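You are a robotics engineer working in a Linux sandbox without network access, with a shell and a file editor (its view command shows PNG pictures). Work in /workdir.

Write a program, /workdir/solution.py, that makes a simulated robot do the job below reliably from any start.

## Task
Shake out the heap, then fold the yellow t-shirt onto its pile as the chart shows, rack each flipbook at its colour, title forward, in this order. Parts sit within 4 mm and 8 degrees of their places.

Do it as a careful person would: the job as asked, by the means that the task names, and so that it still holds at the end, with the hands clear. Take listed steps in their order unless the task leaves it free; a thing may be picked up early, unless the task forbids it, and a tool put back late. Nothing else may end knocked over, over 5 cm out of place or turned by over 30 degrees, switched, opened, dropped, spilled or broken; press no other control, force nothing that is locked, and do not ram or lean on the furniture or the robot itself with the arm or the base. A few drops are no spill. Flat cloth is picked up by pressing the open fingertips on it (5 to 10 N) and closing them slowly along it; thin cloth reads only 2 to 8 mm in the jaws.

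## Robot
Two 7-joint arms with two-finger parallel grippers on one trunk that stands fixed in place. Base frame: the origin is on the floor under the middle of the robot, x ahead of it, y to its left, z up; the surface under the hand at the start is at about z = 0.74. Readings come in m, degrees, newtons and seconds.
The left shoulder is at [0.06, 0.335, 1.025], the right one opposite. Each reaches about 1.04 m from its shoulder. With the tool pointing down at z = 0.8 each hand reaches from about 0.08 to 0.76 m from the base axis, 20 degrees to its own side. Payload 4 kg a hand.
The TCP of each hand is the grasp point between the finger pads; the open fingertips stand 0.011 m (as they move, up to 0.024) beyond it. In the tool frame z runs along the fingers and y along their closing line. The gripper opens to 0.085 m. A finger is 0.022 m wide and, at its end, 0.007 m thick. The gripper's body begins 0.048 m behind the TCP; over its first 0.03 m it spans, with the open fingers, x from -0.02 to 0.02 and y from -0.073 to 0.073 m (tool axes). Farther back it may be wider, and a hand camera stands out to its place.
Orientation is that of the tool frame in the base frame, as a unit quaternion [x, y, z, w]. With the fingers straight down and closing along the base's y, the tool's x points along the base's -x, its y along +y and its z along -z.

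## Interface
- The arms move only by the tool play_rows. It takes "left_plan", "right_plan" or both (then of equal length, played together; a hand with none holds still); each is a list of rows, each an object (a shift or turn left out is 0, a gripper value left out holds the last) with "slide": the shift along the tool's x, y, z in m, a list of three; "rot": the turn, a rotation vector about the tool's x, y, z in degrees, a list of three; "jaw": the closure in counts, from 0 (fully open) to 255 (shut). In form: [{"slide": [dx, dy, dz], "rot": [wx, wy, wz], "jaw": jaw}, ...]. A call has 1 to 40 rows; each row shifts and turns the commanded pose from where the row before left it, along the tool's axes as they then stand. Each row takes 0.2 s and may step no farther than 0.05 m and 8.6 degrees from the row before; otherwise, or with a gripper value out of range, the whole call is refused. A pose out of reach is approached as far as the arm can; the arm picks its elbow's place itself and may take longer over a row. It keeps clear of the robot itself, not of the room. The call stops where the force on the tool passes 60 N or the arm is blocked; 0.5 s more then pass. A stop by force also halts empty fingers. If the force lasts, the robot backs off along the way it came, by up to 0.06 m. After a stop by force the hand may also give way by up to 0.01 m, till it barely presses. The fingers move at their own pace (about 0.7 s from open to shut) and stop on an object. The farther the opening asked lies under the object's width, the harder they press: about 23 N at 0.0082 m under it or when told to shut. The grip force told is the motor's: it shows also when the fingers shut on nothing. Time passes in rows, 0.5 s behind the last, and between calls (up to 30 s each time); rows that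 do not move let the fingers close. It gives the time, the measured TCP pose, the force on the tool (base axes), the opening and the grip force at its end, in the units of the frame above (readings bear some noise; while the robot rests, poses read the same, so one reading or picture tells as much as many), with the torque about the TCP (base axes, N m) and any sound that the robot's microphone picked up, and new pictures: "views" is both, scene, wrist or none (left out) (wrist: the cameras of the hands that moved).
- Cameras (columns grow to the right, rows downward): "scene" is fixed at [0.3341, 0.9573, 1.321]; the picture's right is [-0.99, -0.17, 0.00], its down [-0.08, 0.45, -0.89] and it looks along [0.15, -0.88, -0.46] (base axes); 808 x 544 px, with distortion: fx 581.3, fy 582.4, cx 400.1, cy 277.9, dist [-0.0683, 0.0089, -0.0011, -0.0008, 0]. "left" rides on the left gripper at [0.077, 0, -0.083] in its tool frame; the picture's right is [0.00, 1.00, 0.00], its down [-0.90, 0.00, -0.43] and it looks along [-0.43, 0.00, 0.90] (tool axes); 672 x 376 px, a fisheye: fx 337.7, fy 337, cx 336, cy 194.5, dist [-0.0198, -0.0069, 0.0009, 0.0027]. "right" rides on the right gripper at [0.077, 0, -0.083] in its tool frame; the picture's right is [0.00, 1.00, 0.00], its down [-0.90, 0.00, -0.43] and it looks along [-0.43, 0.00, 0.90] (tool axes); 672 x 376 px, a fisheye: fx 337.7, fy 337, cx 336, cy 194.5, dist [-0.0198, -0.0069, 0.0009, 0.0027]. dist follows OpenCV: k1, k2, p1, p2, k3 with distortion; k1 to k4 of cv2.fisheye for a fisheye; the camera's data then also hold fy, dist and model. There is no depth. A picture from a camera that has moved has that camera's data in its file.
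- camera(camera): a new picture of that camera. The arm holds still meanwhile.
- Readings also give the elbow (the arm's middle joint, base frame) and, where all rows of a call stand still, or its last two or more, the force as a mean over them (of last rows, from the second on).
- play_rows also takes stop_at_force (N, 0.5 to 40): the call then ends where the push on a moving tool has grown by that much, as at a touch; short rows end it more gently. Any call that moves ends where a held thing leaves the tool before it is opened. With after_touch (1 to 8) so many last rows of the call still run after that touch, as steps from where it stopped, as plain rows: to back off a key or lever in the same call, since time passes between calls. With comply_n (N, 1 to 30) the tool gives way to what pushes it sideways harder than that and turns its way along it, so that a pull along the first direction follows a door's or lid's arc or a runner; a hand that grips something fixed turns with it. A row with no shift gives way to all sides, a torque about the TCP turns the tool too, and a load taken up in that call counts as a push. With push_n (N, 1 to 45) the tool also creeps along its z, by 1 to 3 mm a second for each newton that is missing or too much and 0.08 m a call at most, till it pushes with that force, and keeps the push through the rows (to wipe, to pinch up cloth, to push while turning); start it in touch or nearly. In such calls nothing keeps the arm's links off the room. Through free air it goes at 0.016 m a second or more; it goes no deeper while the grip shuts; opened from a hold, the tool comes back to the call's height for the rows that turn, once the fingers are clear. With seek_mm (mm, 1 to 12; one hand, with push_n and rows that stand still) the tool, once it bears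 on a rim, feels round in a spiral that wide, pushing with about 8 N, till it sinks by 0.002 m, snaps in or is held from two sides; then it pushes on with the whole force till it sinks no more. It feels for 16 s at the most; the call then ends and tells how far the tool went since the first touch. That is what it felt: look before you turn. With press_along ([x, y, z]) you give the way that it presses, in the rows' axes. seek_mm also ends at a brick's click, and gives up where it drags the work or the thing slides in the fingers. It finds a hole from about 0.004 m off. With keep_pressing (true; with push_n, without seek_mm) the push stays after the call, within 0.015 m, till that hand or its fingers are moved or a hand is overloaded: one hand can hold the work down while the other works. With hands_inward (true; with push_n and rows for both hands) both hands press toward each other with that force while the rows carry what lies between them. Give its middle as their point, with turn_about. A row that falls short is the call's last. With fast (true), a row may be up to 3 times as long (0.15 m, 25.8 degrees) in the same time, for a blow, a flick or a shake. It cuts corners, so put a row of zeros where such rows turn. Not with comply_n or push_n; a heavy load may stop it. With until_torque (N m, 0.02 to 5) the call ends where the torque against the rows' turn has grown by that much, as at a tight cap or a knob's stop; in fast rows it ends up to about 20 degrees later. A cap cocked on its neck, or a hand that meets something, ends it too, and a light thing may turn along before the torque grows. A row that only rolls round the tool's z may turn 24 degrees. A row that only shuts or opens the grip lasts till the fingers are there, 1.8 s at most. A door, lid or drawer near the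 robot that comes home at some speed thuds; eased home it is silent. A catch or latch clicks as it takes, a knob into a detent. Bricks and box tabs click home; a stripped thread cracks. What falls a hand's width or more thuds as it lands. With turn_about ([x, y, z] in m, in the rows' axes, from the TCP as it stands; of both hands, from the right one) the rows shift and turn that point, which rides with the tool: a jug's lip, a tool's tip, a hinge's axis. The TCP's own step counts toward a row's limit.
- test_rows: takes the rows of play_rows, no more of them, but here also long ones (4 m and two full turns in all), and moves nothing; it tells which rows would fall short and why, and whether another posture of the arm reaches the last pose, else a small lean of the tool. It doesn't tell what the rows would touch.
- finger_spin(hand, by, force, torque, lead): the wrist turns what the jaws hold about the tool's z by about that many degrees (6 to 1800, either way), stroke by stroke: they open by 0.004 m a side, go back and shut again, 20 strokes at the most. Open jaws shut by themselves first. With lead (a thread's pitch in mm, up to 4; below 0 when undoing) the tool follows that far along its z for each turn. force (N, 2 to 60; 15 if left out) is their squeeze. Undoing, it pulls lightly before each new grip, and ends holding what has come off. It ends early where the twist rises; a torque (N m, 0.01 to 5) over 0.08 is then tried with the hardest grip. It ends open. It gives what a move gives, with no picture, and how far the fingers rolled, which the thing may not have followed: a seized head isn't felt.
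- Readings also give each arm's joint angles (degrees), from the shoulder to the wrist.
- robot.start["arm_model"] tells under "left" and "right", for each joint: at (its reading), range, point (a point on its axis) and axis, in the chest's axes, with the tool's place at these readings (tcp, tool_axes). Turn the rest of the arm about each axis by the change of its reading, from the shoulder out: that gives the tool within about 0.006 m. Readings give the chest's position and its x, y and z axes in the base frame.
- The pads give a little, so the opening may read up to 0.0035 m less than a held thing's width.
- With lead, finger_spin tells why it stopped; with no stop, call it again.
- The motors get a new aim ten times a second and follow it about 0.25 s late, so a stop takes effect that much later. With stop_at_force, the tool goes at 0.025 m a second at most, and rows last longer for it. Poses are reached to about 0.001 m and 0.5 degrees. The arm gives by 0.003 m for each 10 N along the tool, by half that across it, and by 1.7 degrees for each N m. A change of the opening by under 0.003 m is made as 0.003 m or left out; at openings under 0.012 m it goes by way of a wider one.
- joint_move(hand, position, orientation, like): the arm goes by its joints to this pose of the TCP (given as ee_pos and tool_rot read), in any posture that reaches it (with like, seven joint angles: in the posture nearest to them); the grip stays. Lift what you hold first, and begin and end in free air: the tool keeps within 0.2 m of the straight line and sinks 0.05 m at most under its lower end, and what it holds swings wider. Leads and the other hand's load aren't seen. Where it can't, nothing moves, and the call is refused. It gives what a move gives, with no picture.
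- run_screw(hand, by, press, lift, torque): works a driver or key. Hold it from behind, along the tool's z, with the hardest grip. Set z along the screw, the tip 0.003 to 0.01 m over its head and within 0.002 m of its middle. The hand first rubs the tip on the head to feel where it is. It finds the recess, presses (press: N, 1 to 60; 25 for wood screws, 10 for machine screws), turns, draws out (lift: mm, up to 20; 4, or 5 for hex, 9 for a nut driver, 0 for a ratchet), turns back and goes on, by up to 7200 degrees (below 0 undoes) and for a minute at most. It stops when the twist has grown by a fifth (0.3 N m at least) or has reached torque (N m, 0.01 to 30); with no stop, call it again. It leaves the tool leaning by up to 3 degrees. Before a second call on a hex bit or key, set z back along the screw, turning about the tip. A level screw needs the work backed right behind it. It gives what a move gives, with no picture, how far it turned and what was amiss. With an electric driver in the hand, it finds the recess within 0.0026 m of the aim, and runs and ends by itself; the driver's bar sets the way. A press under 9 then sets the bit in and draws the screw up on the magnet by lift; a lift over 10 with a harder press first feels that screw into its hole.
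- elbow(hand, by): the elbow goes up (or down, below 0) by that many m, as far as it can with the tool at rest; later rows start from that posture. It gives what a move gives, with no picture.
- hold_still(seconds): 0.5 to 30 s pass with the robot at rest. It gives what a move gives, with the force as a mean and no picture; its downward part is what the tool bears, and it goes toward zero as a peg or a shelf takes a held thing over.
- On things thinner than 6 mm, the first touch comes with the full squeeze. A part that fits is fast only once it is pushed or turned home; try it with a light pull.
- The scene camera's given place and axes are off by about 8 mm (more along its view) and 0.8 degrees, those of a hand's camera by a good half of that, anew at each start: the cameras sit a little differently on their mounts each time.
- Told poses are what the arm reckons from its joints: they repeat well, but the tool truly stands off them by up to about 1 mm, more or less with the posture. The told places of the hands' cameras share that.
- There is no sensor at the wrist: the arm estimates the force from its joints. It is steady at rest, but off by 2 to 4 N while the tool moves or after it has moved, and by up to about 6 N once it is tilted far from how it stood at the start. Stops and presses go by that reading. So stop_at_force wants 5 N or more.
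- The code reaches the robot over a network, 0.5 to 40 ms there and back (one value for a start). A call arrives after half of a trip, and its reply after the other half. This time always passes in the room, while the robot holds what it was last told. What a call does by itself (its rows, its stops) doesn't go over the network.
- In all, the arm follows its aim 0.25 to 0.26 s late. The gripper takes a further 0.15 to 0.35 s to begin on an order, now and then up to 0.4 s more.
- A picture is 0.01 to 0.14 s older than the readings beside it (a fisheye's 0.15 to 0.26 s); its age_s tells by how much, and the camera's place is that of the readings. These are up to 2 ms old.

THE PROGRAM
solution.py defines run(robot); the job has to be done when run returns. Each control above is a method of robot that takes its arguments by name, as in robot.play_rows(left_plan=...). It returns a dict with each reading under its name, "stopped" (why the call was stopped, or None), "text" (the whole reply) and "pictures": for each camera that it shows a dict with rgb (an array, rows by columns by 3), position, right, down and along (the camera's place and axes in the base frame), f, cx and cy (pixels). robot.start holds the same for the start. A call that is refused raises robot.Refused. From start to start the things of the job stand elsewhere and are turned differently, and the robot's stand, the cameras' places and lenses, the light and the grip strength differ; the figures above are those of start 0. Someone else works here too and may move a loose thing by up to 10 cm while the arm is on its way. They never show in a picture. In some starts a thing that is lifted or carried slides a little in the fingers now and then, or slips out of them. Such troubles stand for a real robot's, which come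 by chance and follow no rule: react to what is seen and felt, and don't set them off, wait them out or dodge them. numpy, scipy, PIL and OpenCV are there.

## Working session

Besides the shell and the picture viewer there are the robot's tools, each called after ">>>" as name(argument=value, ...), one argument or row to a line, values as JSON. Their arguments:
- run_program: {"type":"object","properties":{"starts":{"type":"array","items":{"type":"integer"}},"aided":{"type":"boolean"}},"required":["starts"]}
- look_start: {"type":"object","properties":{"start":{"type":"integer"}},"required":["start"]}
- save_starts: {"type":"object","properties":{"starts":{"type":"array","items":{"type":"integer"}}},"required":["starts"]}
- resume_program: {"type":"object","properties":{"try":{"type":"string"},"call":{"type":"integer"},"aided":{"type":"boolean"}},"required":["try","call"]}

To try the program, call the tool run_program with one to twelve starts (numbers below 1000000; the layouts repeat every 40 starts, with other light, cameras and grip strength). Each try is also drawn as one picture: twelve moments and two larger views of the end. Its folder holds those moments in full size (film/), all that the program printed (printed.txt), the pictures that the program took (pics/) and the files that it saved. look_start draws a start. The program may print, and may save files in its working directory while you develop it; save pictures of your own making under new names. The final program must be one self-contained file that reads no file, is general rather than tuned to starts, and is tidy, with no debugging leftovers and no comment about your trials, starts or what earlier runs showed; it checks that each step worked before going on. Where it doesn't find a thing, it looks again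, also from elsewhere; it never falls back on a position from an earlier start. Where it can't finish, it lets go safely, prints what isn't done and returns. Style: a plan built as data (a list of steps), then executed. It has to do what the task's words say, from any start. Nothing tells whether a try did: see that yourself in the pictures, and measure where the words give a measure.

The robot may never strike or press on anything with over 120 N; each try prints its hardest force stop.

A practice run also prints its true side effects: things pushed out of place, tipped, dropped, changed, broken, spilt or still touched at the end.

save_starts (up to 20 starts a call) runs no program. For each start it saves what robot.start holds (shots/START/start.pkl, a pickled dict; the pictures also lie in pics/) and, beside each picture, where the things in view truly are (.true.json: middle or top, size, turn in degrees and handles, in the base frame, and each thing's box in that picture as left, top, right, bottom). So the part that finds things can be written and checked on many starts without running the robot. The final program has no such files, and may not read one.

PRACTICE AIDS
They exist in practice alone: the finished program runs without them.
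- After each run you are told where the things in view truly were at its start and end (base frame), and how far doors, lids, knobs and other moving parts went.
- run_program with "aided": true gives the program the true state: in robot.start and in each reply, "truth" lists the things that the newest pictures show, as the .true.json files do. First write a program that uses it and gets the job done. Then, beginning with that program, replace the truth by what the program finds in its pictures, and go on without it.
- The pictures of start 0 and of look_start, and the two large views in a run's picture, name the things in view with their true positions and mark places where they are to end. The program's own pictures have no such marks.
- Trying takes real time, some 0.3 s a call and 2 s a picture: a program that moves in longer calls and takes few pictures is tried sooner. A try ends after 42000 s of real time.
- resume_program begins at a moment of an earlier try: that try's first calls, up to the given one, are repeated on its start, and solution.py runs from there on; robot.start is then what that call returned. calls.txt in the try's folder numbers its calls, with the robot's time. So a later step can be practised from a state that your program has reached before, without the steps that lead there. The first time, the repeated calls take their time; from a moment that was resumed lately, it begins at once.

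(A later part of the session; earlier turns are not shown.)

View /workdir/tmp/a.png

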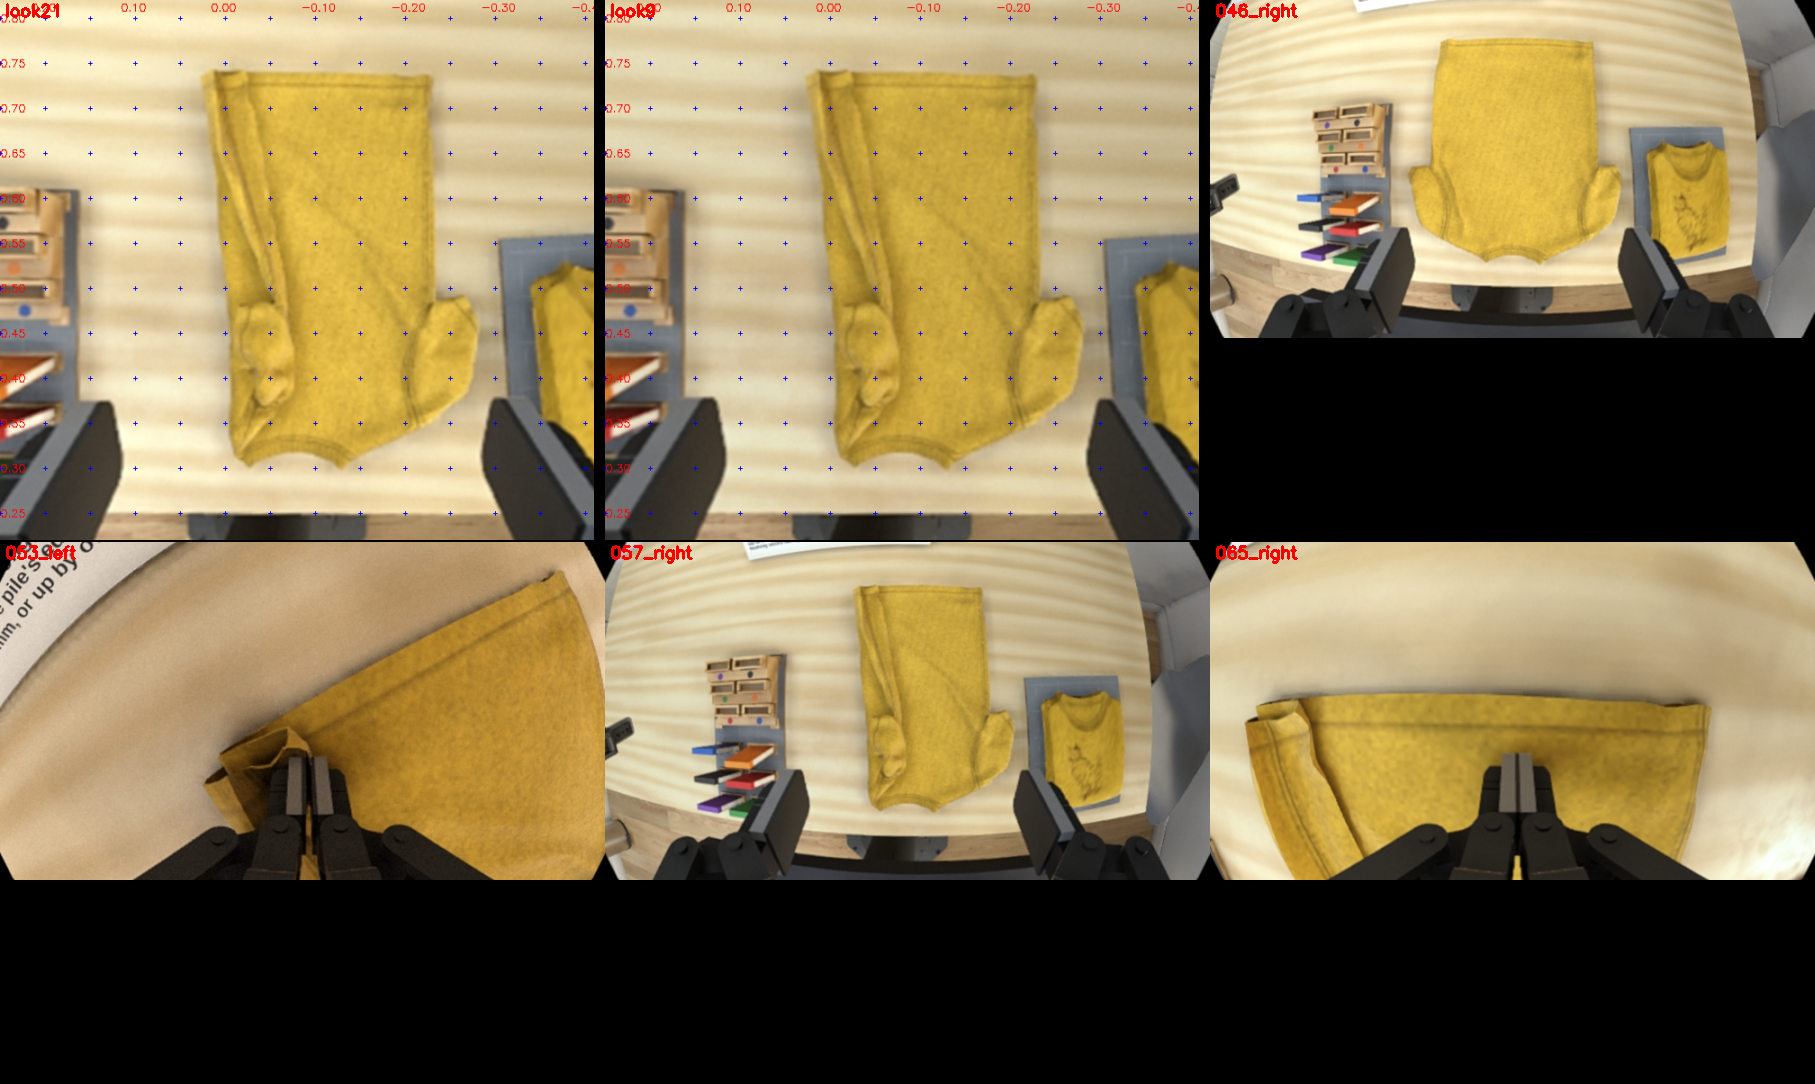

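```bash
cd /workdir; ls; ls runs; cat src/dev.py; cat src/cam.py
```

```text
pics
runs
shots
solution.py
src
start0
tmp
002_start1
004_start0
005_start0
006_start1
006_start18
006_start37
006_start4
006_start7
006_start8
007_start0
007_start39
007_start4
007_start7
007_start8
008_start32
008_start39
008_start46
008_start47
008_start6
008_start7
008_start79
008_start87
009_start47
010_start47
import numpy as np, cv2, time, os, pickle
from scipy.spatial.transform import Rotation as Rot
np.set_printoptions(precision=4, suppress=True, linewidth=160)
HANDS = ("left", "right")
DOWN = np.array([[-1.0, 0, 0], [0, 1.0, 0], [0, 0, -1.0]])
SH = {"left": np.array([0.06, 0.335, 1.025]), "right": np.array([0.06, -0.335, 1.025])}
TABLE = 0.74
def V(*a): return np.array(a, float)
def rz(d): return Rot.from_euler("z", d, degrees=True).as_matrix()
def tool(yaw=180.0, lean=0.0, toward=0.0):
    t = np.radians(toward)
    axis = np.array([np.sin(t), -np.cos(t), 0.0])
    return Rot.from_rotvec(axis * np.radians(lean)).as_matrix() @ rz(yaw) @ DOWN
def jaw_for(w): return int(np.clip(round(255 * (1 - w / 0.085) * 0.9), 0, 255))
def azim(h, p): return np.degrees(np.arctan2(p[1] - SH[h][1], p[0] - SH[h][0]))

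class Bot:
    def __init__(s, robot):
        s.r = robot; s.last = dict(robot.start); s.n = 0
    def pose(s, h):
        return np.array(s.last[h + "_ee_pos"], float), Rot.from_quat(s.last[h + "_tool_rot"]).as_matrix()
    def call(s, name, **kw):
        t = time.time()
        out = getattr(s.r, name)(**kw)
        s.last = {**s.last, **out}
        s.n += 1
        extra = {k: v for k, v in out.items() if not k.startswith(('left_', 'right_', 'chest', 'left j', 'right j')) and k not in ('text', 'truth', 'pictures', 'time', 'stopped', 'taken')}
        if name != 'camera': print(s.n, name, 't %.1f' % s.last['time'], 'real %.1f' % (time.time() - t), out.get('stopped') or '', extra or '', flush=True)
        return out
    def rep(s, hs=HANDS):
        for h in hs: print('    ', h, s.pose(h)[0], 'F', s.last[h + '_ft_force'], 'op', s.last[h + '_opening'], s.last[h + '_gripper_force'], 'q', np.round(s.last[h + '_joint angles']).astype(int).tolist())
    def path(s, ways, step=0.04, turn=8.0, minrows=1, **kw):
        """ways: hand -> list of (p, R[, jaw]); equal length"""
        cur = {h: s.pose(h) for h in ways}
        plans = {h: [] for h in ways}
        for i in range(len(next(iter(ways.values())))):
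            n = minrows
            for h in ways:
                p, R = ways[h][i][:2]
                n = max(n, int(np.ceil(np.linalg.norm(np.array(p) - cur[h][0]) / step - 1e-6)), int(np.ceil(np.degrees(Rot.from_matrix(cur[h][1].T @ R).magnitude()) / turn)))
            for h in ways:
                p, R = ways[h][i][:2]; p0, R0 = cur[h]
                w = Rot.from_matrix(R0.T @ R).as_rotvec() / n; d = (np.array(p) - p0) / n; Rk = R0
                for k in range(n):
                    row = {"slide": (Rk.T @ d).tolist(), "rot": np.degrees(w).tolist()}
                    if len(ways[h][i]) > 2 and ways[h][i][2] is not None: row["jaw"] = int(ways[h][i][2])
                    plans[h].append(row); Rk = Rk @ Rot.from_rotvec(w).as_matrix()
                cur[h] = (np.array(p, float), R)
        n = len(next(iter(plans.values())))
        for a in range(0, n, 40):
            out = s.call("play_rows", **{h + '_plan': v[a:a + 40] for h, v in plans.items()}, **kw)
            if out.get('stopped'): break
        s.rep(list(ways))
        for h in ways:
            e = np.linalg.norm(s.pose(h)[0] - cur[h][0])
            if e > 0.004: print('     SHORT', h, e, cur[h][0])
        return out
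    def move(s, goals, **kw): return s.path({h: [g] for h, g in goals.items()}, **kw)
    def jmove(s, h, p, R, like=None):
        kw = dict(hand=h, position=list(map(float, p)), orientation=Rot.from_matrix(R).as_quat().tolist())
        if like is not None: kw['like'] = like
        out = s.call('joint_move', **kw); s.rep([h]); return out
    def jaws(s, js, rows=1):
        out = s.call("play_rows", **{h + '_plan': [{'jaw': j}] * rows for h, j in js.items()}); s.rep(list(js)); return out
    def unwind(s):
        """roll both wrists to q7 near 0"""
        plans = {}
        for h in HANDS:
            q7 = s.last[h + '_joint angles'][6]
            sign = 1 if h == 'left' else -1
            plans[h + '_plan'] = [{'rot': [0, 0, -sign * q7 / 8]}] * 8
        s.call('play_rows', **plans); s.rep()
    def snap(s, cam):
        out = s.call("camera", camera=cam)
        return out["pictures"][cam]
    def shirt(s):
        for t in s.last.get('truth') or []:
            if t['name'] == 'yellow t-shirt':
                print('     TRUTH', {k: v for k, v in t.items() if k not in ('name', 'box')}); return t

import builtins
_log = None
def print(*a, **k):
    global _log
    if _log is None: _log = open('log.txt', 'a')
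    k.pop('flush', None); builtins.print(*a, **k, file=_log, flush=True)
def start_no(): return int(os.getcwd().split('start')[-1].split('_')[0])
def unit(v): v = np.array(v, float); return v / np.linalg.norm(v)
def dirn(a): return V(np.cos(np.radians(a)), np.sin(np.radians(a)), 0)
CAM_P = V(0.077, 0, -0.083)
CAM_R = np.array([[0, 1, 0], [-0.9034, 0, -0.4288], [-0.4288, 0, 0.9034]]).T
def aim(pos, target, right):
    a = unit(np.array(target) - pos); r = unit(right - a * (a @ right)); d = np.cross(a, r)
    R = np.array([r, d, a]).T @ CAM_R.T
    return pos - R @ CAM_P, R
def wrist_d(h, p, R): return np.linalg.norm(p - 0.3095 * R[:, 2] - SH[h])
def facing(az, lean): return tool(180 + az, lean, az)
def reach(h, p, az=None, least=0, dmax=0.69):
    az = azim(h, p) if az is None else az
    for l in range(least, 80):
        if wrist_d(h, p, facing(az, l)) < dmax: break
    return facing(az, l)
def like(h, p):
    a = azim(h, p); return [-a if h == 'left' else a, 20, 0, 85, 0, 75, 0]
def tip_drop(R, L): return -R[2, 2] * L + 0.011 * abs(R[2, 0])
def pinch(b, goals, j0=130, force=7, rows=8, z=TABLE):
    """goals: hand -> (xy of finger tips, R)"""
    def tcp(xy, R, up): 
        p = V(xy[0], xy[1], 0) - R[:, 2] * 0.02; p[2] = z + tip_drop(R, 0.021) + up; return p
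    b.path({h: [(tcp(xy, R, 0.06), R, j0), (tcp(xy, R, 0.004), R)] for h, (xy, R) in goals.items()})
    plans = {h + '_plan': [{'jaw': j0}] * 2 + [{'jaw': int(j)} for j in np.linspace(j0, 255, rows + 1)[1:]] for h in goals}
    kw = {}
    R = next(iter(goals.values()))[1]
    if R[2, 2] > -0.9: kw['press_along'] = (R.T @ V(0, 0, -1)).tolist()
    b.call('play_rows', push_n=force, **plans, **kw); b.rep(list(goals))

from cam import project, ortho
def cloth_mask(pic, a, res=0.002, z=0.743):
    im = cv2.GaussianBlur(ortho(pic, *a, z=z, res=res).astype(np.float32) + 4, (0, 0), 0.7)
    y = np.log(np.sqrt(im[..., 0] * im[..., 1]) / im[..., 2])
    lum = im.sum(2); tab = np.median(y[(lum > 250) & (y < 0.6) & (y > 0.05)])
    m = ((y > tab + 0.38) & (lum > 70)).astype(np.uint8)
    return cv2.morphologyEx(m, cv2.MORPH_OPEN, np.ones((3, 3), np.uint8))
def outline(pic, a, near, res=0.002):
    m = cloth_mask(pic, a, res)
    cs = [c[:, 0] for c in cv2.findContours(m, cv2.RETR_EXTERNAL, cv2.CHAIN_APPROX_NONE)[0] if cv2.contourArea(c) * res * res > 0.004]
    cs = [np.stack([a[0] + a[2] - c[:, 1] * res, a[1] + a[3] - c[:, 0] * res], 1) for c in cs]
    return min(cs, key=lambda c: np.linalg.norm(c.mean(0) - near[:2]))
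def pinch2(b, goals, v=0, z=TABLE):
    j0, force, rows, slide = [(150, 7, 8, 0), (150, 7, 1, 0), (150, 7, 8, 1), (175, 7, 3, 0), (150, 10, 4, 1), (120, 7, 3, 0)][v]
    def tcp(xy, R, up): 
        p = V(xy[0], xy[1], 0) - R[:, 2] * 0.022; p[2] = z + tip_drop(R, 0.022) + up; return p
    b.path({h: [(tcp(xy, R, 0.07), R, j0), (tcp(xy, R, 0.004), R)] for h, (xy, R) in goals.items()}, step=0.048)
    plans = {h + '_plan': [{'jaw': j0}] * 2 + [{'jaw': int(j), 'slide': [0.0002 * slide * (-1) ** i, 0, 0]} for i, j in enumerate(np.linspace(j0, 255, rows + 1)[1:])] for h in goals}
    b.call('play_rows', push_n=force, **plans); b.rep(list(goals))

def tcp_at(xy, R, up, z=TABLE):
    p = V(xy[0], xy[1], 0) - R[:, 2] * 0.022; p[2] = z + tip_drop(R, 0.022) + up; return p
def pinch3(b, goals, j0=170, force=7, z=TABLE, still=2, hover=0.06):
    b.path({h: [(tcp_at(xy, R, hover, z), R, j0), (tcp_at(xy, R, 0.004, z), R)] for h, (xy, R) in goals.items()}, step=0.048)
    b.call('play_rows', push_n=force, **{h + '_plan': [{'jaw': j0}] * still + [{'jaw': 255}] for h in goals}); b.rep(list(goals))
def two(b, ws, **kw): return b.path({'left': [w[0] for w in ws], 'right': [w[1] for w in ws]}, **kw)
def look(b, W, h='right', z=0.56, name=None):
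    o = 'left' if h == 'right' else 'right'; sg = 1 if o == 'left' else -1
    va = aim(V(W[0] - 0.04, W[1] - 0.02, TABLE + z), V(W[0] - 0.04, W[1], TABLE), V(0, -1, 0))
    up = lambda h: (b.pose(h)[0] + V(0, 0, 0.12), b.pose(h)[1])
    b.path({o: [up(o), (V(W[0] - 0.05, W[1] + sg * 0.36, 1.08), facing(0, 20), 0)], h: [up(h), (*va, 0)]}, step=0.1, turn=16, fast=True)
    pic = b.snap(h); b.shirt()
    import cam
    a = (W[0], W[1], 0.3, 0.33)
    cam.save((name or 'look%d' % b.n) + '.png', [cam.grid(ortho(pic, *a, z=0.745, res=0.001), *a, 0.001, 0.05)], 1)
    return pic
import numpy as np, cv2, json
def load(path):
    d = json.load(open(path[:-4] + '.json'))
    for k in ('position', 'right', 'down', 'along', 'dist'): d[k] = np.array(d[k], float)
    d['rgb'] = cv2.imread(path)[:, :, ::-1].copy()
    return d
def project(pic, P):
    Q = (np.asarray(P, float) - pic['position']) @ np.array([pic['right'], pic['down'], pic['along']]).T
    k = pic['dist']
    if pic['model'] == 'fisheye':
        r = np.hypot(Q[..., 0], Q[..., 1]) + 1e-9
        t = np.arctan2(r, Q[..., 2]); t2 = np.minimum(t, 1.4) ** 2
        s = t * (1 + t2 * (k[0] + t2 * (k[1] + t2 * (k[2] + t2 * k[3])))) / r
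        x, y = Q[..., 0] * s, Q[..., 1] * s
    else:
        z = np.maximum(Q[..., 2], 1e-3); a, b = Q[..., 0] / z, Q[..., 1] / z
        r2 = np.minimum(a * a + b * b, 1.5); s = 1 + r2 * (k[0] + r2 * (k[1] + r2 * k[4]))
        x = a * s + 2 * k[2] * a * b + k[3] * (r2 + 2 * a * a); y = b * s + k[2] * (r2 + 2 * b * b) + 2 * k[3] * a * b
    return np.stack([pic['cx'] + pic['f'] * x, pic['cy'] + pic['fy'] * y], -1)
def ortho(pic, cx, cy, hx, hy, z=0.74, res=0.001):
    """up = +x, left = +y"""
    X, Y = np.meshgrid(cx + hx - res * np.arange(int(2 * hx / res)), cy + hy - res * np.arange(int(2 * hy / res)), indexing='ij')
    uv = project(pic, np.stack([X, Y, np.full_like(X, z)], -1)).astype(np.float32)
    return cv2.remap(pic['rgb'], uv[..., 0], uv[..., 1], cv2.INTER_CUBIC)
def grid(im, cx, cy, hx, hy, res, step=0.05):
    im = im.copy()
    for x in np.arange(np.ceil((cx - hx) / step), np.floor((cx + hx) / step) + 1) * step:
        r = int(round((cx + hx - x) / res)); cv2.putText(im, '%.2f' % x, (0, r + 4), 0, 0.4, (255, 0, 0), 1)
        for y in np.arange(np.ceil((cy - hy) / step), np.floor((cy + hy) / step) + 1) * step:
            c = int(round((cy + hy - y) / res)); cv2.drawMarker(im, (c, r), (0, 0, 255), 0, 5, 1)
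    for y in np.arange(np.ceil((cy - hy) / step / 2), np.floor((cy + hy) / step / 2) + 1) * step * 2:
        c = int(round((cy + hy - y) / res)); cv2.putText(im, '%.2f' % y, (c - 16, 12), 0, 0.4, (255, 0, 0), 1)
    return im
def save(path, ims, cols):
    H = max(i.shape[0] for i in ims); W = max(i.shape[1] for i in ims)
    ims = [cv2.copyMakeBorder(i if i.ndim == 3 else cv2.cvtColor(i, cv2.COLOR_GRAY2RGB), 0, H - i.shape[0] + 2, 0, W - i.shape[1] + 2, 0) for i in ims]
    while len(ims) % cols: ims.append(np.zeros_like(ims[0]))
    cv2.imwrite(path, np.vstack([np.hstack(ims[r:r + cols]) for r in range(0, len(ims), cols)])[:, :, ::-1])
```

```bash
cd /workdir; cat solution.py; echo ------; cat runs/009_start47/solution.py; echo -----; cat runs/010_start47/calls.txt; ls runs/010_start47 runs/010_start47/pics
```

```text
import sys; sys.path.insert(0,'/workdir/src')
from dev import *
from dev import print
def tip_pose(p, R, up):
    q = V(p[0], p[1], 0) - R[:, 2] * 0.022
    q[2] = TABLE + up - R[2, 2] * 0.022 + 0.011 * abs(R[2, 0]) + 0.007 * abs(R[2, 1]); return q, R
def fold(b, grips, cy, sg, e=0.092):
    pinch3(b, {h: (g, R) for h, (g, R, roll) in grips.items()}, j0=175)
    ways = {}
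    for h, (g, R, roll) in grips.items():
        u = sg * (g[1] - cy); u1 = 2 * e - u + 0.006; r = (u - u1) / 2
        ways[h] = []
        for th in (25, 50, 75, 100, 125, 150, 180):
            t = np.radians(th); y = cy + sg * ((u + u1) / 2 + r * np.cos(t))
            Rk = Rot.from_euler('x', sg * roll * th / 180, degrees=True).as_matrix() @ R
            ways[h].append(tip_pose((g[0], y), Rk, 0.9 * r * np.sin(t) + 0.012 * th / 180))
    b.path(ways, step=0.03)
    for h in grips: b.snap(h)
    b.jaws({h: 170 for h in grips})
def run(robot):
    b = Bot(robot); S = start_no(); print('wall', time.time())
    W = V(0.52, -0.08, TABLE); cy = -0.083
    grips = {'left': (V(0.712, 0.047, TABLE), facing(-30, 20), 0), 'right': (V(0.40, 0.082, TABLE), facing(90, 5), 45)}
    b.move({h: (g + V(0, 0, 0.2), R, 175) for h, (g, R, _) in grips.items()}, step=0.1, turn=16, fast=True)
    fold(b, grips, cy, 1)
    look(b, W)
    grips = {'right': (V(0.708, -0.229, TABLE), facing(0, 15), 0), 'left': (V(0.40, -0.268, TABLE), facing(0, 0), 0)}
    grips['left'] = (V(0.40, -0.262, TABLE), facing(-70, 20), 0)
    b.move({'right': (grips['right'][0] + V(0, 0, 0.2), grips['right'][1], 175)}, step=0.1, turn=16, fast=True)
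    b.move({h: (g + V(0, 0, 0.2), R, 175) for h, (g, R, _) in grips.items()}, step=0.1, turn=16, fast=True)
    fold(b, grips, cy, -1)
    b.path({h: [(b.pose(h)[0] + V(0, 0, 0.15), b.pose(h)[1])] for h in HANDS}, step=0.1, fast=True)
    b.move({'left': (V(0.45, 0.2, 1.05), facing(0, 20))}, step=0.1, turn=16, fast=True)
    look(b, W)
    print('wall', time.time())
------
import sys; sys.path.insert(0,'/workdir/src')
from dev import *
from dev import print
def run(robot):
    b = Bot(robot); S = start_no(); print('wall', time.time())
    if S == 47:
        W = V(0.50, -0.08, TABLE)
        gl, gr = V(0.673, 0.028, TABLE), V(0.656, -0.235, TABLE)
        Rl, Rr = facing(-5, 15), facing(-5, 15)
        two(b, [((gl + V(-0.05, 0.03, 0.25), Rl, 170), (gr + V(0, 0, 0.2), Rr, 170))], step=0.1, turn=16, fast=True)
        pinch3(b, {'left': (gl, Rl), 'right': (gr, Rr)})
        d = np.linalg.norm(gl - gr) / 2 + 0.003
        def both(x, z, l): return (tcp_at((x, W[1] + d), facing(0, l), z), facing(0, l)), (tcp_at((x, W[1] - d), facing(0, l), z), facing(0, l))
        two(b, [both(0.62, 0.12, 15), both(0.45, 0.46, 30)], step=0.048)
        two(b, [both(0.45, 0.52, 35), both(0.45, 0.52, 35), both(0.45, 0.45, 35), both(0.45, 0.45, 35)], step=0.14, fast=True)
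        two(b, [both(0.30, 0.42, 30), both(0.62, 0.07, 20), both(0.715, 0.006, 20)], step=0.045)
    else:
        W = V(0.47, 0.075, TABLE)
        gl, gr = V(0.627, 0.06, TABLE), V(0.47, -0.138, TABLE)
        Rl, Rr = facing(-38, 10), facing(-38, 0)
        two(b, [((gl + V(-0.05, 0.03, 0.25), Rl, 170), (gr + V(0, 0, 0.2), Rr, 170))], step=0.1, turn=16, fast=True)
        pinch3(b, {'left': (gl, Rl), 'right': (gr, Rr)}, z=TABLE + 0.006, still=4)
        d = np.linalg.norm(gl - gr) / 2 + 0.003
        def both(x, z, l): return (tcp_at((x, W[1] + d), facing(0, l), z), facing(0, l)), (tcp_at((x, W[1] - d), facing(0, l), z), facing(0, l))
        two(b, [((b.pose('left')[0] + V(-0.03, 0.02, 0.12), Rl), (b.pose('right')[0] + V(-0.03, 0.02, 0.12), Rr)), both(0.6, 0.44, 30)], step=0.048)
        two(b, [both(0.6, 0.50, 35), both(0.6, 0.50, 35), both(0.6, 0.43, 35), both(0.6, 0.43, 35)], step=0.14, fast=True)
        two(b, [both(0.70, 0.38, 35), both(0.38, 0.07, 0), both(0.28, 0.006, 0)], step=0.045)
    b.jaws({'left': 160, 'right': 160})
    look(b, W)
    print('wall', time.time())
-----
1 8.9 s joint_move
2 17.1 s joint_move
3 18.8 s play_rows
4 20.3 s play_rows
5 22.0 s play_rows
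6 22.7 s play_rows
7 23.5 s play_rows
8 26.8 s play_rows
9 30.1 s play_rows
10 35.5 s play_rows
11 38.0 s play_rows
12 38.0 s camera
13 40.8 s play_rows
14 42.7 s play_rows
15 46.0 s play_rows
16 46.0 s camera
17 50.2 s play_rows
18 54.7 s play_rows
19 56.2 s play_rows
20 59.9 s play_rows
21 59.9 s camera
22 61.5 s hold_still
23 63.9 s play_rows
24 66.4 s play_rows
25 68.3 s play_rows
26 71.0 s play_rows
27 72.4 s play_rows
28 76.6 s play_rows
29 78.7 s play_rows
30 80.8 s play_rows
31 80.9 s camera
32 82.8 s play_rows
33 84.4 s play_rows
34 86.1 s play_rows
35 89.9 s play_rows
36 89.9 s camera
37 90.0 s camera
38 91.3 s play_rows
39 94.7 s play_rows
40 94.8 s camera
41 97.6 s play_rows
42 99.8 s play_rows
43 101.3 s play_rows
44 103.1 s play_rows
45 107.8 s play_rows
46 107.8 s camera
47 107.9 s camera
48 109.5 s play_rows
49 111.2 s play_rows
50 112.8 s play_rows
51 115.9 s play_rows
52 115.9 s camera
runs/010_start47:
calls.txt
film
film.png
log.txt
look21.png
look9.png
pics
printed.txt
solution.py

runs/010_start47/pics:
046_right.json
046_right.png
053_left.json
053_left.png
054_right.json
054_right.png
057_right.json
057_right.png
065_right.json
065_right.png
066_left.json
066_left.png
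073_right.json
073_right.png
```

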